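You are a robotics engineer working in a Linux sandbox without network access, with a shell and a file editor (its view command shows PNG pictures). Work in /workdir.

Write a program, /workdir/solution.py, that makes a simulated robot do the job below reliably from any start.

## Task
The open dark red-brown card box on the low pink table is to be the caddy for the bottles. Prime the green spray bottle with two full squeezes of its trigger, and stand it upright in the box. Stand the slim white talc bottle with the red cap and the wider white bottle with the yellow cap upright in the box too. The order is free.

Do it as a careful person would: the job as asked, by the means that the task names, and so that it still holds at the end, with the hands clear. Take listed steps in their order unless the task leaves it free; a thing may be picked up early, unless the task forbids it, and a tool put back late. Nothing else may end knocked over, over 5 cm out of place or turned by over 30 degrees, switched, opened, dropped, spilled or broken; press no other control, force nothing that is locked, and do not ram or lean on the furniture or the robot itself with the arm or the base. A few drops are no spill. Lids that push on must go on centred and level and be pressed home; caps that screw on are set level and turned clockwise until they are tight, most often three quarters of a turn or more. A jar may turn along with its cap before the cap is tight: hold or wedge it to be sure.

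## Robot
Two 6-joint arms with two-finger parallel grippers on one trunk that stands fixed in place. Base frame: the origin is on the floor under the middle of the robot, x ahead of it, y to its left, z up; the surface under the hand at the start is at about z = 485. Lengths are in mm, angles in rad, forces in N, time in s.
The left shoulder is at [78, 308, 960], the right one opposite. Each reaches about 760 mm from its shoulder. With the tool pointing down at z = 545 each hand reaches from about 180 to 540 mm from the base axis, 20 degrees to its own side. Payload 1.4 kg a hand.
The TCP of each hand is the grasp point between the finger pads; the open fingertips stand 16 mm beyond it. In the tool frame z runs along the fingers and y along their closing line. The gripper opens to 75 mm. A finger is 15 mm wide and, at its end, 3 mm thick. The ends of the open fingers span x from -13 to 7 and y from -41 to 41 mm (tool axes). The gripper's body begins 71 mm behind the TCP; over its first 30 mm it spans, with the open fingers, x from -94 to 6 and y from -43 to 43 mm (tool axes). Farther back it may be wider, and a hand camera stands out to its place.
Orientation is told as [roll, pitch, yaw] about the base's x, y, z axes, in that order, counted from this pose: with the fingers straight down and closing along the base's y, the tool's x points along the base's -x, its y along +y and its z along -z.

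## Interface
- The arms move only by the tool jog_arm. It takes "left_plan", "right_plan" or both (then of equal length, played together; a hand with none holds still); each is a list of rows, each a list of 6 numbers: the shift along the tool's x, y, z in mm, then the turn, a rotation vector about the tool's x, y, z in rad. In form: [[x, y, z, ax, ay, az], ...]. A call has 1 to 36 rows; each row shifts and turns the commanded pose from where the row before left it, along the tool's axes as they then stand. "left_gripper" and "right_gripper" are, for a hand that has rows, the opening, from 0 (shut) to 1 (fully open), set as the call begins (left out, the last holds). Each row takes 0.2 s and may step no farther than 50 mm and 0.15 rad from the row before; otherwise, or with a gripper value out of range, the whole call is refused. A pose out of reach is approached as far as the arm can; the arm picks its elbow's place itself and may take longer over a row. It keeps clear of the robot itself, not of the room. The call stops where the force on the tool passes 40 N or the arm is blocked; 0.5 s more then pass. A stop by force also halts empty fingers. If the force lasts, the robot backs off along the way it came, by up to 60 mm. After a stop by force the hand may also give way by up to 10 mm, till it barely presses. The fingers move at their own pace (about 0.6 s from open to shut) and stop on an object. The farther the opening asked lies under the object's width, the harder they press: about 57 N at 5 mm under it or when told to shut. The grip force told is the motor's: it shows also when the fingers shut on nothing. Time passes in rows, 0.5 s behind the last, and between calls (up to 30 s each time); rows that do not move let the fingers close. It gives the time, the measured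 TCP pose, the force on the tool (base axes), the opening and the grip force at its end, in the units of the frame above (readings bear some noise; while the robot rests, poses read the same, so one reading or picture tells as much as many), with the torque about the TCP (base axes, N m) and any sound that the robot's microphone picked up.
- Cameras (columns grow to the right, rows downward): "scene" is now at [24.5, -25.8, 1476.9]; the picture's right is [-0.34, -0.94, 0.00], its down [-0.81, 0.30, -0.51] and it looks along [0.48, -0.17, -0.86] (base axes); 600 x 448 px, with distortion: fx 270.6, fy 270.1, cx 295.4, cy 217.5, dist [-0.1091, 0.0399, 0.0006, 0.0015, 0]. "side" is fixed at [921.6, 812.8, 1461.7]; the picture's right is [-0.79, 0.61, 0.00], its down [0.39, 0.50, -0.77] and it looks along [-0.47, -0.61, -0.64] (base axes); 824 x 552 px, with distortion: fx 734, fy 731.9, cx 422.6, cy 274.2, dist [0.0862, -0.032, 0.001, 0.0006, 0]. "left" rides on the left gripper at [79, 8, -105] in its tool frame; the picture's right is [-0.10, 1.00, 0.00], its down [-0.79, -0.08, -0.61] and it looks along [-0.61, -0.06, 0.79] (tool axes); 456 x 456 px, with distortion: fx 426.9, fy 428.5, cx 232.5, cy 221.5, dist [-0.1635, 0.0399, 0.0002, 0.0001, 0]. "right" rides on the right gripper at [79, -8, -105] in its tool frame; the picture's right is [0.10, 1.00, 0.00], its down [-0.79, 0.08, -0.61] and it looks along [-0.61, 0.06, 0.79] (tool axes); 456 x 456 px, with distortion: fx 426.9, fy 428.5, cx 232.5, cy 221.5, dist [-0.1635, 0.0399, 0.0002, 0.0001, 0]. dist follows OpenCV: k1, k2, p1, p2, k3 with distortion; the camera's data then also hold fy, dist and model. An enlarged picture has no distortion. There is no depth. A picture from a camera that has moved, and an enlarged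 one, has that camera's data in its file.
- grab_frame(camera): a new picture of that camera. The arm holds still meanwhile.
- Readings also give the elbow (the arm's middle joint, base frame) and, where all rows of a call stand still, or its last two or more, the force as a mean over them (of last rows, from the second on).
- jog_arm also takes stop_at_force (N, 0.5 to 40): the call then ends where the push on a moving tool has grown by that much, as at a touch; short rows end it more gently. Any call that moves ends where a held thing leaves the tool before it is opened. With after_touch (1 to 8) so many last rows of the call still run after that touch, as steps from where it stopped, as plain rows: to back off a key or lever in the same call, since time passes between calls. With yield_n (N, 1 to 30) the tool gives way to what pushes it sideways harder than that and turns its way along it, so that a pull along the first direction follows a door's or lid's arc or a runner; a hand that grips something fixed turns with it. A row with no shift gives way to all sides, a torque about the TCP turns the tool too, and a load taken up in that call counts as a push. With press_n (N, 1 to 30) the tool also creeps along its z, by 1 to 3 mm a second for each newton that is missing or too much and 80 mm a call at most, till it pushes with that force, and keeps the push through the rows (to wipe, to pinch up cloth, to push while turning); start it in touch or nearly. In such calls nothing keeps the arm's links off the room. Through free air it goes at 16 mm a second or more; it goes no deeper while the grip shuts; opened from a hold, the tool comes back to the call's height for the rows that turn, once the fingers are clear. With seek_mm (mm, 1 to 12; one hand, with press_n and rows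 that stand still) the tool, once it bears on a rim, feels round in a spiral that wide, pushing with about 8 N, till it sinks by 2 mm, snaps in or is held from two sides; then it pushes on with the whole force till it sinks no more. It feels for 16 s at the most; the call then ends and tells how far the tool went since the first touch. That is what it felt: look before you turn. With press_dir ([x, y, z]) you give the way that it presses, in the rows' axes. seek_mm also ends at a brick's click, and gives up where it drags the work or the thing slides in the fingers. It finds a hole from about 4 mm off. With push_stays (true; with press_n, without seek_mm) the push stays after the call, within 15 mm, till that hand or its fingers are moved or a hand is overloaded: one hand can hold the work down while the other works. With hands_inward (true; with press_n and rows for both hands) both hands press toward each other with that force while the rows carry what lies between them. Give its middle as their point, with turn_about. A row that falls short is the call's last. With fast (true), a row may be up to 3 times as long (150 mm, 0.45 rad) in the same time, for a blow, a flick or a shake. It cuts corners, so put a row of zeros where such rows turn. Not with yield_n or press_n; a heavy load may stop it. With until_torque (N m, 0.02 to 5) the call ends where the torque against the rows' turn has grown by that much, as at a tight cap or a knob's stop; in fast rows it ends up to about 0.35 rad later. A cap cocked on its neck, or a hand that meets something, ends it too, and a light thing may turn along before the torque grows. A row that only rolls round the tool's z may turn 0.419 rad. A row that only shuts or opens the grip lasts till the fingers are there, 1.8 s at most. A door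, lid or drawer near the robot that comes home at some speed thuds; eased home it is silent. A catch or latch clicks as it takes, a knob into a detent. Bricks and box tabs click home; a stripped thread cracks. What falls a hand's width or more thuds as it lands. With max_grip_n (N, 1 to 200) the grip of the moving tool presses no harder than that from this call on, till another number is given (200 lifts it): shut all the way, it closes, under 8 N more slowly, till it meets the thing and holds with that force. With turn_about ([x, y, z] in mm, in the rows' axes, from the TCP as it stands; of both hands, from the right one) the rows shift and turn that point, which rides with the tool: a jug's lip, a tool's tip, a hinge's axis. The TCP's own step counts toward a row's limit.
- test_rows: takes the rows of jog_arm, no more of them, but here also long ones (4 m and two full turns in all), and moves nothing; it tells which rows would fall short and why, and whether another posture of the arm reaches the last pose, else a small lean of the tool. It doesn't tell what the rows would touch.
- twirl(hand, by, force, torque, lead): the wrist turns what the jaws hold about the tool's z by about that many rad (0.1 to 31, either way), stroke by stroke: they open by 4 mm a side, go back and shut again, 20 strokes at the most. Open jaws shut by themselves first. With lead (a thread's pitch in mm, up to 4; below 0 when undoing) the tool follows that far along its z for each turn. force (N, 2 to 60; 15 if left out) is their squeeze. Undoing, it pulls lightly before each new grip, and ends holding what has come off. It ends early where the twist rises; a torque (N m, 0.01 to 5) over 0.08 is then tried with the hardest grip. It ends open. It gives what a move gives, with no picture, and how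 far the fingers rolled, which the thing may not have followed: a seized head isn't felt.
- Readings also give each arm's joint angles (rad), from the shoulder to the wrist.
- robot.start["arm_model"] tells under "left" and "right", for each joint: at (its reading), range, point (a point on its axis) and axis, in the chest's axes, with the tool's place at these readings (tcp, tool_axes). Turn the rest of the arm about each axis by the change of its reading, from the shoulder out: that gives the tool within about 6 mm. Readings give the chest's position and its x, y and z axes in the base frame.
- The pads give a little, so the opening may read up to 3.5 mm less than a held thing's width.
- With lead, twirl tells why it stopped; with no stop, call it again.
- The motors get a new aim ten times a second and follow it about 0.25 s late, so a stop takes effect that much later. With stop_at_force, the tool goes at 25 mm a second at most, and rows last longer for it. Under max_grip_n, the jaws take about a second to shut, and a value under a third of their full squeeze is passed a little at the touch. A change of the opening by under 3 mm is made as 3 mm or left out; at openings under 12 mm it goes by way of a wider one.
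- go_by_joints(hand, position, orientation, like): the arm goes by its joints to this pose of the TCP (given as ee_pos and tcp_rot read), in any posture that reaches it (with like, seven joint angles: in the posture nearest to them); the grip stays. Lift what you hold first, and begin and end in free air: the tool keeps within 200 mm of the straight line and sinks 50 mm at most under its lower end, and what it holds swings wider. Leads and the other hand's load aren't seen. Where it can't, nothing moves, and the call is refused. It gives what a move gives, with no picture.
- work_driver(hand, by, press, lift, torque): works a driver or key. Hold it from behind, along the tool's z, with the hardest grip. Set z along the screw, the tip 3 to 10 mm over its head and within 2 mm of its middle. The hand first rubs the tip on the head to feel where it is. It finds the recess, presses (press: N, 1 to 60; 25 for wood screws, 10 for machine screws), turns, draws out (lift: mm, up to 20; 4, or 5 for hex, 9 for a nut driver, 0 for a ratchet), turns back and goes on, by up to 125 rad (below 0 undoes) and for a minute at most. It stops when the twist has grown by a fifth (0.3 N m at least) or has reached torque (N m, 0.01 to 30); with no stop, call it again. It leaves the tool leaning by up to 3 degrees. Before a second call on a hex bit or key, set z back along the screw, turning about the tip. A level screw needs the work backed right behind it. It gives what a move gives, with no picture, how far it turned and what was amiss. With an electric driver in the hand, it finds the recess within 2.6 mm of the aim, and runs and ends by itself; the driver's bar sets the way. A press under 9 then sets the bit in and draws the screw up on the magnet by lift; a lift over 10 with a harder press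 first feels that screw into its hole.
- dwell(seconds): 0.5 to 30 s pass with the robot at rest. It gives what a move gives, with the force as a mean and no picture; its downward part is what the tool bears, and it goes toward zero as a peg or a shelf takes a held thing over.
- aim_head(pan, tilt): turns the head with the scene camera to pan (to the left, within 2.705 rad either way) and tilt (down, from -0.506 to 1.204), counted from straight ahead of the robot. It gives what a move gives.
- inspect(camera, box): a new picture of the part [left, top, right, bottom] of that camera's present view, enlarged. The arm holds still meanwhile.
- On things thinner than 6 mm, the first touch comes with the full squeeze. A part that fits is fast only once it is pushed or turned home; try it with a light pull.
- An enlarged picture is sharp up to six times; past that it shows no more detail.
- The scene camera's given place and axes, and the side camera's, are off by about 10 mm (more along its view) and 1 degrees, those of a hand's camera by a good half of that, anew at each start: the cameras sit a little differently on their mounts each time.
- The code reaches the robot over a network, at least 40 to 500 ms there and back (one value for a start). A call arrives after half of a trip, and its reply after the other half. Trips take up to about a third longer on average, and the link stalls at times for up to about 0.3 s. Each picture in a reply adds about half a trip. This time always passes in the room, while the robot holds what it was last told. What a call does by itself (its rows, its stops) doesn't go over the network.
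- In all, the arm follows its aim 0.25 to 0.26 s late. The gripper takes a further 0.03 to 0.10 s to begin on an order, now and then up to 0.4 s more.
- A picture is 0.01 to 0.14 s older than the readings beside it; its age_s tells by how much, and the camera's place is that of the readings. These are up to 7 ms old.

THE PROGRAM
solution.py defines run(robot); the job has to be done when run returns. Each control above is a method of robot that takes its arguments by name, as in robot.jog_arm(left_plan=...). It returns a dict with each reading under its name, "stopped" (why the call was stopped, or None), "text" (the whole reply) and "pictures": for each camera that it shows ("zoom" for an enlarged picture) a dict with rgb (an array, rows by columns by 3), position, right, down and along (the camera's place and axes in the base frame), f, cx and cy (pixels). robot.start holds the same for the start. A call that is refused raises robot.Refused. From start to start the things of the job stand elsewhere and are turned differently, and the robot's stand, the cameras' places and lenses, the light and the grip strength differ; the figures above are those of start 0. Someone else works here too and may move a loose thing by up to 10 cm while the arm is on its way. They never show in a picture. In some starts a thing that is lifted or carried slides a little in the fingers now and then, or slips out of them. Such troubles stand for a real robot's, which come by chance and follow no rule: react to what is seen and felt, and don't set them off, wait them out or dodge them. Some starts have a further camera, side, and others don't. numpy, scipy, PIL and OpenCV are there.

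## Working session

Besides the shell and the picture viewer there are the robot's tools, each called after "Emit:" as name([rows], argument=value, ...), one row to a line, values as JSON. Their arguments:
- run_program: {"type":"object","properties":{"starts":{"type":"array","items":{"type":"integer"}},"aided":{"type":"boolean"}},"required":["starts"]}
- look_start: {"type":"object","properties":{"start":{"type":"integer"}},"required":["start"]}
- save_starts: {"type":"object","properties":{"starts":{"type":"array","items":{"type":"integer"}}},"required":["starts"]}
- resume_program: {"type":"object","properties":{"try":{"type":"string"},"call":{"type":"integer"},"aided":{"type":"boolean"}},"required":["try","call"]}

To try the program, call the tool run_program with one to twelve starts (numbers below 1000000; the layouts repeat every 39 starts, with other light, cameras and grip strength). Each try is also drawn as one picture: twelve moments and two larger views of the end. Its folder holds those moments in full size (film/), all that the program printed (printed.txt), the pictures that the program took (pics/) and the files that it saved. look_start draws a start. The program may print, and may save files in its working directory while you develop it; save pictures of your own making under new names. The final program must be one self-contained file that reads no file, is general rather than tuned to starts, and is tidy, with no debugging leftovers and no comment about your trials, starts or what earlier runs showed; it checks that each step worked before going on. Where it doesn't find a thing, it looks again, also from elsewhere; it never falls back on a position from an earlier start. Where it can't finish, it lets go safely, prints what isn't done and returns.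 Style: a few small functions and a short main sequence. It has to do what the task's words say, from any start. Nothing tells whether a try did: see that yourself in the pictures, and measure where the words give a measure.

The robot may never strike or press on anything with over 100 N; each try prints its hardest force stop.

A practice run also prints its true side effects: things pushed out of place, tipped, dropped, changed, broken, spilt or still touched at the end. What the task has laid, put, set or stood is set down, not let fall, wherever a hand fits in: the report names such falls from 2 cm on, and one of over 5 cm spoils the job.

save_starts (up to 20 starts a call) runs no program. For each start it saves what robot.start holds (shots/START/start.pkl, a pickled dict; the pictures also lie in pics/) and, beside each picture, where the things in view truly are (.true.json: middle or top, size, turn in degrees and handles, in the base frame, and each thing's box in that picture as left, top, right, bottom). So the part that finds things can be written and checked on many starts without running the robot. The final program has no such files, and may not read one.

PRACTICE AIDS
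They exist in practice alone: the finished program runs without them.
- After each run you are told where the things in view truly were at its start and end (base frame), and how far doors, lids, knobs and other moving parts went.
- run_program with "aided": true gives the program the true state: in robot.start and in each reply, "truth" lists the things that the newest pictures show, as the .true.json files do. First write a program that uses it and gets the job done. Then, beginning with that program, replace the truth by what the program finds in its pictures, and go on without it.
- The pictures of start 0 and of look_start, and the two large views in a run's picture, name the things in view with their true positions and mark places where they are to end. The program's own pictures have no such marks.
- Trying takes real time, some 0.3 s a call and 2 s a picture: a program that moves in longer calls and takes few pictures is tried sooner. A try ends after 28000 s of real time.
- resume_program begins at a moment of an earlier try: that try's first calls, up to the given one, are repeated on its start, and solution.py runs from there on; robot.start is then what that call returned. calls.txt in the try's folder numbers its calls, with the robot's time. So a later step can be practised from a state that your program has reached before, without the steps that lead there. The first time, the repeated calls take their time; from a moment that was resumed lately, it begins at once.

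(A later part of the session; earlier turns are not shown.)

Emit:
run_program(starts=[140,147,179,186,193,194,251,190,192,158,166,185], aided=true)

```text
start 140: the program ran to its end; ended at 660 s after 381 calls; force stops 0; side effects: none; picture: runs/033_start140/film.png
truly, at the start (base frame, mm): water spray bottle trigger middle [405.0, 165.0, 665.0], turned to -0.0 degrees (shut 0.0, open 20.0); water spray bottle middle [428.0, 144.0, 597.0], turned -43.0 degrees; gift case top [529.0, -280.0, 489.0], turned -87.0 degrees; talc bottle middle [301.0, -125.0, 538.0], turned 140.0 degrees; micellar water bottle middle [309.0, -12.0, 551.0], turned -141.0 degrees; white silk posy middle [263.0, -337.0, 597.0], turned 45.0 degrees; lid middle [309.0, -12.0, 612.0], turned -141.0 degrees; talc bottle cap middle [301.0, -125.0, 585.0], turned 140.0 degrees; small vase middle [267.0, -341.0, 533.0], turned 45.0 degrees; keepsake box middle [529.0, -280.0, 510.0], turned -87.0 degrees; vacuum flask middle [75.0, -290.0, 596.0], turned 45.0 degrees; bubble tissue box middle [109.0, -511.0, 533.0], turned 42.0 degrees
truly, at the end (base frame, mm): water spray bottle trigger middle [515.0, -312.0, 669.0], turned to -0.0 degrees (shut 0.0, open 20.0); water spray bottle middle [542.0, -299.0, 601.0], turned 26.0 degrees; gift case top [529.0, -280.0, 489.0], turned -87.0 degrees; talc bottle middle [483.0, -327.0, 542.0], turned -62.0 degrees; micellar water bottle middle [486.0, -250.0, 555.0], turned 171.0 degrees; white silk posy middle [263.0, -337.0, 597.0], turned 45.0 degrees; talc bottle cap middle [483.0, -327.0, 589.0], turned -62.0 degrees; lid middle [486.0, -250.0, 616.0], turned 171.0 degrees; small vase middle [267.0, -341.0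, 533.0], turned 45.0 degrees; vacuum flask middle [75.0, -290.0, 596.0], turned 45.0 degrees
truly, parts that move: water spray bottle trigger turns from 0 (shut) to 20 (open) degrees: -0 at the start, -0 to 20 on the way, -0 at the end
Trouble: the spray bottle is out of reach that way
Trouble: the spray bottle is out of reach that way
Trouble: the spray bottle is out of reach that way
Trouble: the spray bottle is out of reach that way
Trouble: the spray bottle is out of reach that way

start 147: the program ran to its end; ended at 681 s after 329 calls; force stops 0; side effects: none; picture: runs/033_start147/film.png
truly, at the start (base frame, mm): water spray bottle trigger middle [521.0, 95.0, 665.0], turned to -0.0 degrees (shut 0.0, open 20.0); water spray bottle middle [545.0, 76.0, 597.0], turned -39.0 degrees; gift case top [615.0, -157.0, 489.0], turned 87.0 degrees; talc bottle middle [283.0, 31.0, 538.0], turned -105.0 degrees; micellar water bottle middle [394.0, -28.0, 551.0], turned -146.0 degrees; white silk posy middle [363.0, -237.0, 597.0], turned 45.0 degrees; flask cap middle [175.0, -190.0, 703.0], turned 45.0 degrees; lid middle [394.0, -28.0, 612.0], turned -146.0 degrees; talc bottle cap middle [283.0, 31.0, 585.0], turned -105.0 degrees; vacuum flask middle [175.0, -190.0, 596.0], turned 45.0 degrees; small vase middle [368.0, -240.0, 533.0], turned 45.0 degrees; keepsake box middle [615.0, -157.0, 510.0], turned 87.0 degrees; bubble tissue box middle [209.0, -410.0, 533.0], turned 42.0 degrees
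truly, at the end (base frame, mm): water spray bottle trigger middle [617.0, -124.0, 669.0], turned to -0.0 degrees (shut 0.0, open 20.0); water spray bottle middle [645.0, -136.0, 601.0], turned -25.0 degrees; gift case top [615.0, -157.0, 489.0], turned 87.0 degrees; talc bottle middle [578.0, -124.0, 542.0], turned 59.0 degrees; micellar water bottle middle [585.0, -182.0, 555.0], turned 161.0 degrees; white silk posy middle [363.0, -237.0, 597.0], turned 45.0 degrees; flask cap middle [175.0, -190.0, 703.0], turned 45.0 degrees; bubble tissue box middle [209.0, -410.0, 533.0], turned 42.0 degrees; vacuum flask middle [175.0, -190.0, 596.0], turned 45.0 degrees; small vase middle [368.0, -240.0, 533.0], turned 45.0 degrees
truly, parts that move: water spray bottle trigger turns from 0 (shut) to 20 (open) degrees: -0 at the start, -0 to 20 on the way, -0 at the end; desk lamp switch slides from 0 (shut) to 2 (open) mm: -0 at the start, -0 to -0 on the way, -0 at the end
Trouble: the talc bottle isn't where it was
Trouble: the spray bottle is out of reach that way

start 179: the program ran to its end; ended at 495 s after 245 calls; force stops 0; side effects: none; picture: runs/033_start179/film.png
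truly, at the start (base frame, mm): water spray bottle trigger middle [405.0, 165.0, 665.0], turned to -0.0 degrees (shut 0.0, open 20.0); water spray bottle middle [428.0, 144.0, 597.0], turned -43.0 degrees; gift case top [529.0, -280.0, 489.0], turned -87.0 degrees; talc bottle middle [301.0, -125.0, 538.0], turned 140.0 degrees; micellar water bottle middle [309.0, -12.0, 551.0], turned -141.0 degrees; white silk posy middle [263.0, -337.0, 597.0], turned 45.0 degrees; lid middle [309.0, -12.0, 612.0], turned -141.0 degrees; talc bottle cap middle [301.0, -125.0, 585.0], turned 140.0 degrees; small vase middle [267.0, -341.0, 533.0], turned 45.0 degrees; keepsake box middle [529.0, -280.0, 510.0], turned -87.0 degrees; vacuum flask middle [75.0, -290.0, 596.0], turned 45.0 degrees
truly, at the end (base frame, mm): water spray bottle trigger middle [516.0, -311.0, 669.0], turned to -0.0 degrees (shut 0.0, open 20.0); water spray bottle middle [543.0, -298.0, 601.0], turned 25.0 degrees; gift case top [529.0, -280.0, 489.0], turned -87.0 degrees; talc bottle middle [481.0, -327.0, 542.0], turned -55.0 degrees; micellar water bottle middle [486.0, -250.0, 555.0], turned 162.0 degrees; white silk posy middle [263.0, -337.0, 597.0], turned 45.0 degrees; talc bottle cap middle [481.0, -327.0, 589.0], turned -55.0 degrees; lid middle [486.0, -250.0, 616.0], turned 162.0 degrees; small vase middle [267.0, -341.0, 533.0], turned 45.0 degrees
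truly, parts that move: water spray bottle trigger turns from 0 (shut) to 20 (open) degrees: -0 at the start, -0 to 20 on the way, -0 at the end
Trouble: the spray bottle is out of reach that way

start 186: the program ran to its end; ended at 480 s after 246 calls; force stops 0; side effects: none; picture: runs/033_start186/film.png
truly, at the start (base frame, mm): water spray bottle trigger middle [521.0, 95.0, 665.0], turned to -0.0 degrees (shut 0.0, open 20.0); water spray bottle middle [545.0, 76.0, 597.0], turned -39.0 degrees; gift case top [615.0, -157.0, 489.0], turned 87.0 degrees; talc bottle middle [283.0, 31.0, 538.0], turned -105.0 degrees; micellar water bottle middle [394.0, -28.0, 551.0], turned -146.0 degrees; white silk posy middle [363.0, -237.0, 597.0], turned 45.0 degrees; flask cap middle [175.0, -190.0, 703.0], turned 45.0 degrees; lid middle [394.0, -28.0, 612.0], turned -146.0 degrees; small vase middle [368.0, -240.0, 533.0], turned 45.0 degrees; vacuum flask middle [175.0, -190.0, 596.0], turned 45.0 degrees; talc bottle cap middle [283.0, 31.0, 585.0], turned -105.0 degrees; bubble tissue box middle [209.0, -410.0, 533.0], turned 42.0 degrees; keepsake box middle [615.0, -157.0, 510.0], turned 87.0 degrees
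truly, at the end (base frame, mm): water spray bottle trigger middle [604.0, -137.0, 669.0], turned to -0.0 degrees (shut 0.0, open 20.0); water spray bottle middle [632.0, -150.0, 601.0], turned -26.0 degrees; gift case top [615.0, -157.0, 489.0], turned 87.0 degrees; talc bottle middle [583.0, -114.0, 542.0], turned 89.0 degrees; micellar water bottle middle [577.0, -187.0, 555.0], turned 166.0 degrees; white silk posy middle [363.0, -237.0, 597.0], turned 45.0 degrees; flask cap middle [175.0, -190.0, 703.0], turned 45.0 degrees; bubble tissue box middle [209.0, -410.0, 533.0], turned 42.0 degrees; vacuum flask middle [175.0, -190.0, 596.0], turned 45.0 degrees; small vase middle [368.0, -240.0, 533.0], turned 45.0 degrees; lid middle [577.0, -187.0, 616.0], turned 166.0 degrees
truly, parts that move: water spray bottle trigger turns from 0 (shut) to 20 (open) degrees: -0 at the start, -0 to 20 on the way, -0 at the end; desk lamp switch slides from 0 (shut) to 2 (open) mm: -0 at the start, -0 to -0 on the way, -0 at the end

start 193: the program ran to its end; ended at 725 s after 334 calls; force stops 0; side effects: none; picture: runs/033_start193/film.png
truly, at the start (base frame, mm): water spray bottle trigger middle [489.0, 170.0, 665.0], turned to -0.0 degrees (shut 0.0, open 20.0); water spray bottle middle [519.0, 162.0, 597.0], turned -14.0 degrees; gift case top [658.0, -104.0, 489.0], turned -9.0 degrees; talc bottle middle [332.0, 25.0, 538.0], turned 142.0 degrees; micellar water bottle middle [401.0, 105.0, 551.0], turned 45.0 degrees; white silk posy middle [431.0, -170.0, 597.0], turned 45.0 degrees; flask cap middle [243.0, -122.0, 703.0], turned 45.0 degrees; vacuum flask middle [243.0, -122.0, 596.0], turned 45.0 degrees; small vase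 middle [435.0, -173.0, 533.0], turned 45.0 degrees; talc bottle cap middle [332.0, 25.0, 585.0], turned 142.0 degrees; lid middle [401.0, 105.0, 612.0], turned 45.0 degrees; bubble tissue box middle [276.0, -343.0, 533.0], turned 42.0 degrees; keepsake box middle [658.0, -104.0, 510.0], turned -9.0 degrees
truly, at the end (base frame, mm): water spray bottle trigger middle [647.0, -79.0, 669.0], turned to -0.0 degrees (shut 0.0, open 20.0); water spray bottle middle [674.0, -95.0, 601.0], turned -31.0 degrees; gift case top [659.0, -104.0, 489.0], turned -9.0 degrees; talc bottle middle [634.0, -41.0, 542.0], turned 168.0 degrees; micellar water bottle middle [625.0, -141.0, 555.0], turned -35.0 degrees; flask cap middle [243.0, -122.0, 703.0], turned 45.0 degrees; white silk posy middle [431.0, -170.0, 597.0], turned 45.0 degrees; bubble tissue box middle [276.0, -343.0, 533.0], turned 42.0 degrees
truly, parts that move: water spray bottle trigger turns from 0 (shut) to 20 (open) degrees: -0 at the start, -0 to 20 on the way, -0 at the end; desk lamp switch slides from 0 (shut) to 2 (open) mm: -0 at the start, -0 to -0 on the way, -0 at the end

start 194: the program ran to its end; ended at 340 s after 202 calls; force stops 0; side effects: none; picture: runs/033_start194/film.png
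truly, at the start (base frame, mm): water spray bottle trigger middle [495.0, 94.0, 665.0], turned to -0.0 degrees (shut 0.0, open 20.0); water spray bottle middle [525.0, 90.0, 597.0], turned -9.0 degrees; gift case top [611.0, -184.0, 489.0], turned -160.0 degrees; talc bottle middle [378.0, -124.0, 538.0], turned 98.0 degrees; micellar water bottle middle [368.0, -35.0, 551.0], turned -140.0 degrees; white silk posy middle [358.0, -289.0, 597.0], turned 45.0 degrees; flask cap middle [170.0, -241.0, 703.0], turned 45.0 degrees; talc bottle cap middle [378.0, -124.0, 585.0], turned 98.0 degrees; lid middle [368.0, -35.0, 612.0], turned -140.0 degrees; vacuum flask middle [170.0, -241.0, 596.0], turned 45.0 degrees; small vase middle [363.0, -292.0, 533.0], turned 45.0 degrees; bubble tissue box middle [204.0, -462.0, 533.0], turned 42.0 degrees; keepsake box middle [611.0, -184.0, 510.0], turned -160.0 degrees
truly, at the end (base frame, mm): water spray bottle trigger middle [612.0, -186.0, 669.0], turned to -0.0 degrees (shut 0.0, open 20.0); water spray bottle middle [640.0, -200.0, 601.0], turned -27.0 degrees; gift case top [611.0, -184.0, 489.0], turned -160.0 degrees; talc bottle middle [597.0, -243.0, 542.0], turned 88.0 degrees; micellar water bottle middle [569.0, -155.0, 555.0], turned -119.0 degrees; white silk posy middle [358.0, -289.0, 597.0], turned 45.0 degrees; flask cap middle [170.0, -241.0, 703.0], turned 45.0 degrees; vacuum flask middle [170.0, -241.0, 596.0], turned 45.0 degrees; bubble tissue box middle [204.0, -462.0, 533.0], turned 42.0 degrees; small vase middle [363.0, -292.0, 533.0], turned 45.0 degrees
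truly, parts that move: water spray bottle trigger turns from 0 (shut) to 20 (open) degrees: -0 at the start, -0 to 20 on the way, -0 at the end

start 251: the program ran to its end; ended at 735 s after 392 calls; force stops 0; side effects: none; picture: runs/033_start251/film.png
truly, at the start (base frame, mm): water spray bottle trigger middle [624.0, 86.0, 665.0], turned to -0.0 degrees (shut 0.0, open 20.0); water spray bottle middle [634.0, 57.0, 597.0], turned -71.0 degrees; gift case top [679.0, -151.0, 489.0], turned -43.0 degrees; talc bottle middle [438.0, -49.0, 538.0], turned 55.0 degrees; micellar water bottle middle [400.0, 18.0, 551.0], turned -42.0 degrees; white silk posy middle [419.0, -279.0, 597.0], turned 45.0 degrees; flask cap middle [231.0, -231.0, 703.0], turned 45.0 degrees; talc bottle cap middle [438.0, -49.0, 585.0], turned 55.0 degrees; vacuum flask middle [231.0, -231.0, 596.0], turned 45.0 degrees; small vase middle [423.0, -282.0, 533.0], turned 45.0 degrees; lid middle [400.0, 18.0, 612.0], turned -42.0 degrees; bubble tissue box middle [265.0, -452.0, 533.0], turned 42.0 degrees; keepsake box middle [679.0, -151.0, 510.0], turned -43.0 degrees
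truly, at the end (base frame, mm): water spray bottle trigger middle [733.0, -129.0, 669.0], turned to -0.0 degrees (shut 0.0, open 20.0); water spray bottle middle [704.0, -118.0, 601.0], turned 160.0 degrees; gift case top [681.0, -151.0, 489.0], turned -43.0 degrees; talc bottle middle [626.0, -159.0, 542.0], turned 20.0 degrees; micellar water bottle middle [696.0, -204.0, 555.0], turned -125.0 degrees; flask cap middle [231.0, -231.0, 703.0], turned 45.0 degrees; white silk posy middle [419.0, -279.0, 597.0], turned 45.0 degrees; bubble tissue box middle [265.0, -452.0, 533.0], turned 42.0 degrees; vacuum flask middle [231.0, -231.0, 596.0], turned 45.0 degrees; small vase middle [423.0, -282.0, 533.0], turned 45.0 degrees
truly, parts that move: water spray bottle trigger turns from 0 (shut) to 20 (open) degrees: -0 at the start, -0 to 20 on the way, -0 at the end; desk lamp switch slides from 0 (shut) to 2 (open) mm: -0 at the start, -0 to -0 on the way, -0 at the end
Trouble: the spray bottle is out of reach that way
Trouble: the spray bottle is out of reach that way
Trouble: the spray bottle is out of reach that way
Trouble: the spray bottle is out of reach that way
Trouble: the spray bottle is out of reach that way
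Trouble: the right arm was stopped: stopped in row 22 (right hand): the arm was blocked; the commanded pose is now the measured one

start 190: the program ran to its end; ended at 616 s after 317 calls; force stops 0; side effects: none; picture: runs/033_start190/film.png
truly, at the start (base frame, mm): water spray bottle trigger middle [602.0, 56.0, 665.0], turned to -0.0 degrees (shut 0.0, open 20.0); water spray bottle middle [602.0, 87.0, 597.0], turned 90.0 degrees; gift case top [626.0, -200.0, 489.0], turned 169.0 degrees; talc bottle middle [305.0, -113.0, 538.0], turned -72.0 degrees; micellar water bottle middle [376.0, 58.0, 551.0], turned -51.0 degrees; flask cap middle [217.0, -219.0, 703.0], turned 45.0 degrees; lid middle [376.0, 58.0, 612.0], turned -51.0 degrees; white silk posy middle [405.0, -266.0, 597.0], turned 45.0 degrees; talc bottle cap middle [305.0, -113.0, 585.0], turned -72.0 degrees; vacuum flask middle [217.0, -219.0, 596.0], turned 45.0 degrees; small vase middle [409.0, -269.0, 533.0], turned 45.0 degrees; bubble tissue box middle [251.0, -439.0, 533.0], turned 42.0 degrees; keepsake box middle [626.0, -200.0, 510.0], turned 169.0 degrees
truly, at the end (base frame, mm): water spray bottle trigger middle [603.0, -184.0, 669.0], turned to -0.0 degrees (shut 0.0, open 20.0); water spray bottle middle [630.0, -200.0, 601.0], turned -31.0 degrees; gift case top [627.0, -200.0, 489.0], turned 169.0 degrees; talc bottle middle [602.0, -143.0, 542.0], turned -32.0 degrees; micellar water bottle middle [591.0, -235.0, 555.0], turned -141.0 degrees; flask cap middle [217.0, -219.0, 703.0], turned 45.0 degrees; white silk posy middle [405.0, -266.0, 597.0], turned 45.0 degrees; bubble tissue box middle [251.0, -439.0, 533.0], turned 42.0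 degrees; vacuum flask middle [217.0, -219.0, 596.0], turned 45.0 degrees; lid middle [591.0, -235.0, 616.0], turned -141.0 degrees; small vase middle [409.0, -269.0, 533.0], turned 45.0 degrees
truly, parts that move: water spray bottle trigger turns from 0 (shut) to 20 (open) degrees: -0 at the start, -0 to 20 on the way, -0 at the end
Trouble: the spray bottle is out of reach that way
Trouble: the spray bottle is out of reach that way
Trouble: the spray bottle is out of reach that way

start 192: the program ran to its end; ended at 518 s after 265 calls; force stops 0; side effects: none; picture: runs/033_start192/film.png
truly, at the start (base frame, mm): water spray bottle trigger middle [285.0, 15.0, 665.0], turned to -0.0 degrees (shut 0.0, open 20.0); water spray bottle middle [279.0, 45.0, 597.0], turned 102.0 degrees; gift case top [607.0, 20.0, 489.0], turned 19.0 degrees; talc bottle middle [255.0, -153.0, 538.0], turned 133.0 degrees; micellar water bottle middle [430.0, -2.0, 551.0], turned -34.0 degrees; flask cap middle [308.0, -325.0, 703.0], turned 90.0 degrees; white silk posy middle [475.0, -225.0, 597.0], turned 90.0 degrees; talc bottle cap middle [255.0, -153.0, 585.0], turned 133.0 degrees; vacuum flask middle [308.0, -325.0, 596.0], turned 90.0 degrees; lid middle [430.0, -2.0, 612.0], turned -34.0 degrees; small vase middle [480.0, -225.0, 533.0], turned 90.0 degrees; bubble tissue box middle [488.0, -457.0, 533.0], turned 87.0 degrees; keepsake box middle [607.0, 20.0, 510.0], turned 19.0 degrees
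truly, at the end (base frame, mm): water spray bottle trigger middle [600.0, 32.0, 669.0], turned to -0.0 degrees (shut 0.0, open 20.0); water spray bottle middle [628.0, 18.0, 601.0], turned -27.0 degrees; gift case top [607.0, 20.0, 489.0], turned 19.0 degrees; talc bottle middle [568.0, 49.0, 542.0], turned -118.0 degrees; micellar water bottle middle [593.0, -27.0, 555.0], turned -67.0 degrees; flask cap middle [308.0, -325.0, 703.0], turned 90.0 degrees; vacuum flask middle [308.0, -325.0, 596.0], turned 90.0 degrees; white silk posy middle [475.0, -225.0, 597.0], turned 90.0 degrees; soft handbag middle [480.0, 750.0, 823.0]; bubble tissue box middle [488.0, -457.0, 533.0], turned 87.0 degrees; pink shoulder strap middle [562.0, 748.0, 782.0]; keepsake box lid middle [468.0, -831.0, 814.0], turned 90.0 degrees
truly, parts that move: water spray bottle trigger turns from 0 (shut) to 20 (open) degrees: -0 at the start, -0 to 20 on the way, -0 at the end; black compact lid turns from 0 (shut) to 120 (open) degrees: -0 at the start, -0 to -0 on the way, -0 at the end

start 158: the program ran to its end; ended at 430 s after 238 calls; force stops 0; side effects: none; picture: runs/033_start158/film.png
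truly, at the start (base frame, mm): water spray bottle trigger middle [427.0, 119.0, 665.0], turned to -0.0 degrees (shut 0.0, open 20.0); water spray bottle middle [414.0, 146.0, 597.0], turned 116.0 degrees; gift case top [559.0, -125.0, 489.0], turned 48.0 degrees; talc bottle middle [263.0, -98.0, 538.0], turned -71.0 degrees; micellar water bottle middle [393.0, 24.0, 551.0], turned 41.0 degrees; lid middle [393.0, 24.0, 612.0], turned 41.0 degrees; white silk posy middle [292.0, -308.0, 597.0], turned 45.0 degrees; talc bottle cap middle [263.0, -98.0, 585.0], turned -71.0 degrees; small vase middle [296.0, -312.0, 533.0], turned 45.0 degrees; flask cap middle [104.0, -261.0, 703.0], turned 45.0 degrees; keepsake box middle [559.0, -125.0, 510.0], turned 48.0 degrees; vacuum flask middle [104.0, -261.0, 596.0], turned 45.0 degrees; bubble tissue box middle [138.0, -482.0, 533.0], turned 42.0 degrees
truly, at the end (base frame, mm): water spray bottle trigger middle [619.0, -141.0, 669.0], turned to -0.0 degrees (shut 0.0, open 20.0); water spray bottle middle [596.0, -120.0, 601.0], turned 138.0 degrees; gift case top [560.0, -125.0, 489.0], turned 48.0 degrees; talc bottle middle [573.0, -190.0, 542.0], turned 128.0 degrees; micellar water bottle middle [511.0, -122.0, 555.0], turned -23.0 degrees; white silk posy middle [292.0, -308.0, 597.0], turned 45.0 degrees; flask cap middle [104.0, -261.0, 703.0], turned 45.0 degrees; small vase middle [296.0, -312.0, 533.0], turned 45.0 degrees; bubble tissue box middle [138.0, -482.0, 533.0], turned 42.0 degrees; vacuum flask middle [104.0, -261.0, 596.0], turned 45.0 degrees
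truly, parts that move: water spray bottle trigger turns from 0 (shut) to 20 (open) degrees: -0 at the start, -0 to 20 on the way, -0 at the end

start 166: the program ran to its end; ended at 415 s after 193 calls; force stops 0; side effects: none; picture: runs/033_start166/film.png
truly, at the start (base frame, mm): water spray bottle trigger middle [629.0, 131.0, 665.0], turned to -0.0 degrees (shut 0.0, open 20.0); water spray bottle middle [621.0, 161.0, 597.0], turned 105.0 degrees; gift case top [600.0, -23.0, 489.0], turned -44.0 degrees; talc bottle middle [450.0, -44.0, 538.0], turned 118.0 degrees; micellar water bottle middle [433.0, 110.0, 551.0], turned -178.0 degrees; flask cap middle [287.0, -148.0, 703.0], turned 45.0 degrees; lid middle [433.0, 110.0, 612.0], turned -178.0 degrees; white silk posy middle [475.0, -196.0, 597.0], turned 45.0 degrees; talc bottle cap middle [450.0, -44.0, 585.0], turned 118.0 degrees; vacuum flask middle [287.0, -148.0, 596.0], turned 45.0 degrees; small vase middle [479.0, -199.0, 533.0], turned 45.0 degrees; keepsake box middle [600.0, -23.0, 510.0], turned -44.0 degrees; bubble tissue box middle [321.0, -369.0, 533.0], turned 42.0 degrees
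truly, at the end (base frame, mm): water spray bottle trigger middle [586.0, -89.0, 669.0], turned to -0.0 degrees (shut 0.0, open 20.0); water spray bottle middle [599.0, -61.0, 601.0], turned 65.0 degrees; gift case top [600.0, -23.0, 489.0], turned -44.0 degrees; talc bottle middle [547.0, -36.0, 542.0], turned 118.0 degrees; micellar water bottle middle [606.0, 28.0, 555.0], turned 115.0 degrees; flask cap middle [287.0, -148.0, 703.0], turned 45.0 degrees; white silk posy middle [475.0, -196.0, 597.0], turned 45.0 degrees; bubble tissue box middle [321.0, -369.0, 533.0], turned 42.0 degrees; vacuum flask middle [287.0, -148.0, 596.0], turned 45.0 degrees
truly, parts that move: water spray bottle trigger turns from 0 (shut) to 20 (open) degrees: -0 at the start, -0 to 20 on the way, -0 at the end

start 185: the program ran to its end; ended at 386 s after 218 calls; force stops 0; side effects: none; picture: runs/033_start185/film.png
truly, at the start (base frame, mm): water spray bottle trigger middle [628.0, 172.0, 665.0], turned to -0.0 degrees (shut 0.0, open 20.0); water spray bottle middle [626.0, 141.0, 597.0], turned -94.0 degrees; gift case top [532.0, 10.0, 489.0], turned -136.0 degrees; talc bottle middle [270.0, -54.0, 538.0], turned 124.0 degrees; micellar water bottle middle [389.0, 83.0, 551.0], turned -174.0 degrees; white silk posy middle [411.0, -189.0, 597.0], turned 45.0 degrees; flask cap middle [223.0, -141.0, 703.0], turned 45.0 degrees; talc bottle cap middle [270.0, -54.0, 585.0], turned 124.0 degrees; small vase middle [416.0, -192.0, 533.0], turned 45.0 degrees; vacuum flask middle [223.0, -141.0, 596.0], turned 45.0 degrees; lid middle [389.0, 83.0, 612.0], turned -174.0 degrees; bubble tissue box middle [257.0, -362.0, 533.0], turned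 42.0 degrees; keepsake box middle [532.0, 10.0, 510.0], turned -136.0 degrees
truly, at the end (base frame, mm): water spray bottle trigger middle [574.0, 25.0, 669.0], turned to -0.0 degrees (shut 0.0, open 20.0); water spray bottle middle [563.0, -3.0, 601.0], turned -110.0 degrees; gift case top [532.0, 10.0, 489.0], turned -136.0 degrees; talc bottle middle [529.0, 59.0, 542.0], turned -176.0 degrees; micellar water bottle middle [488.0, 14.0, 555.0], turned -146.0 degrees; flask cap middle [223.0, -141.0, 703.0], turned 45.0 degrees; white silk posy middle [411.0, -189.0, 597.0], turned 45.0 degrees; bubble tissue box middle [257.0, -362.0, 533.0], turned 42.0 degrees; vacuum flask middle [223.0, -141.0, 596.0], turned 45.0 degrees
truly, parts that move: water spray bottle trigger turns from 0 (shut) to 20 (open) degrees: -0 at the start, -0 to 20 on the way, -0 at the end; desk lamp switch slides from 0 (shut) to 2 (open) mm: -0 at the start, -0 to -0 on the way, -0 at the end
```

```bash
cd /workdir; ls; wc -l src/*.py; cat brief.sh build.sh; ./brief.sh 033 "TROUBLE|STOPPED" 200 20
```

```text
brief.sh
build.sh
dump.py
e.py
ed.py
exp1.py
exp2.py
exp3.py
geo.py
mont.py
old
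p0.txt
p1.txt
pics
runs
shots
solution.py
src
start0
t_ask.py
t_blk.py
t_col.py
t_det.py
t_err.py
t_f.py
t_f2.py
t_fin.py
t_fin2.py
t_fin3.py
t_fit.py
t_hold.py
t_lean.py
t_lean2.py
t_lean3.py
t_lee.py
t_load.py
t_loc.py
t_m.py
t_map.py
t_moved.py
t_moved2.py
t_mx.py
t_plan.py
t_rng.py
t_room.py
t_room2.py
t_sc.py
t_vp.py
t_way.py
t_x.py
vv.py
   65 src/cam.py
  127 src/debug.py
   20 src/exp.py
  222 src/hand.py
  289 src/job.py
  123 src/kin.py
  246 src/plan.py
  307 src/vis.py
 1399 total
#!/bin/bash
for d in runs/$1_*; do echo "== $d $(tail -1 $d/log.txt)"; grep -E "${2:-TROUBLE|STOPPED|TEXT|UNSEEN}" $d/log.txt | cut -c1-${3:-170} | head -${4:-14}; done
#!/bin/bash
cd /workdir; cat src/kin.py src/cam.py src/vis.py src/hand.py src/plan.py src/job.py > solution.py
[ "$1" = final ] || cat src/debug.py >> solution.py
python -c "import ast;ast.parse(open('solution.py').read())" && wc -l solution.py
== runs/033_start140  381   660 END
 134   232 TROUBLE the spray bottle is out of reach that way
 204   340 TROUBLE the spray bottle is out of reach that way
 223   384 TROUBLE the spray bottle is out of reach that way
 239   426 TROUBLE the spray bottle is out of reach that way
 255   467 TROUBLE the spray bottle is out of reach that way
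== runs/033_start147  329   680 END
  35   108 TROUBLE the talc bottle isn't where it was
 205   448 TROUBLE the spray bottle is out of reach that way
== runs/033_start158  238   430 END
== runs/033_start166  193   414 END
== runs/033_start179  245   495 END
 114   249 TROUBLE the spray bottle is out of reach that way
== runs/033_start185  218   386 END
== runs/033_start186  246   479 END
== runs/033_start190  317   616 END
 143   278 TROUBLE the spray bottle is out of reach that way
 169   340 TROUBLE the spray bottle is out of reach that way
 195   404 TROUBLE the spray bottle is out of reach that way
== runs/033_start192  265   518 END
== runs/033_start193  334   724 END
== runs/033_start194  202   339 END
== runs/033_start251  392   735 END
 174   324 TROUBLE the spray bottle is out of reach that way
 192   366 TROUBLE the spray bottle is out of reach that way
 210   408 TROUBLE the spray bottle is out of reach that way
 228   450 TROUBLE the spray bottle is out of reach that way
 246   492 TROUBLE the spray bottle is out of reach that way
 275   549 STOPPED stopped in row 22 (right hand): the arm was blocked; the commanded pose is now the measure [('left', [300.1, 430.2, 916.9], 75.0), ('right', [600.8, 39.8, 651.8], 31.9)] []
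 276   551 TROUBLE the right arm was stopped: stopped in row 22 (right hand): the arm was blocked; the commanded pose is now the measured one
```

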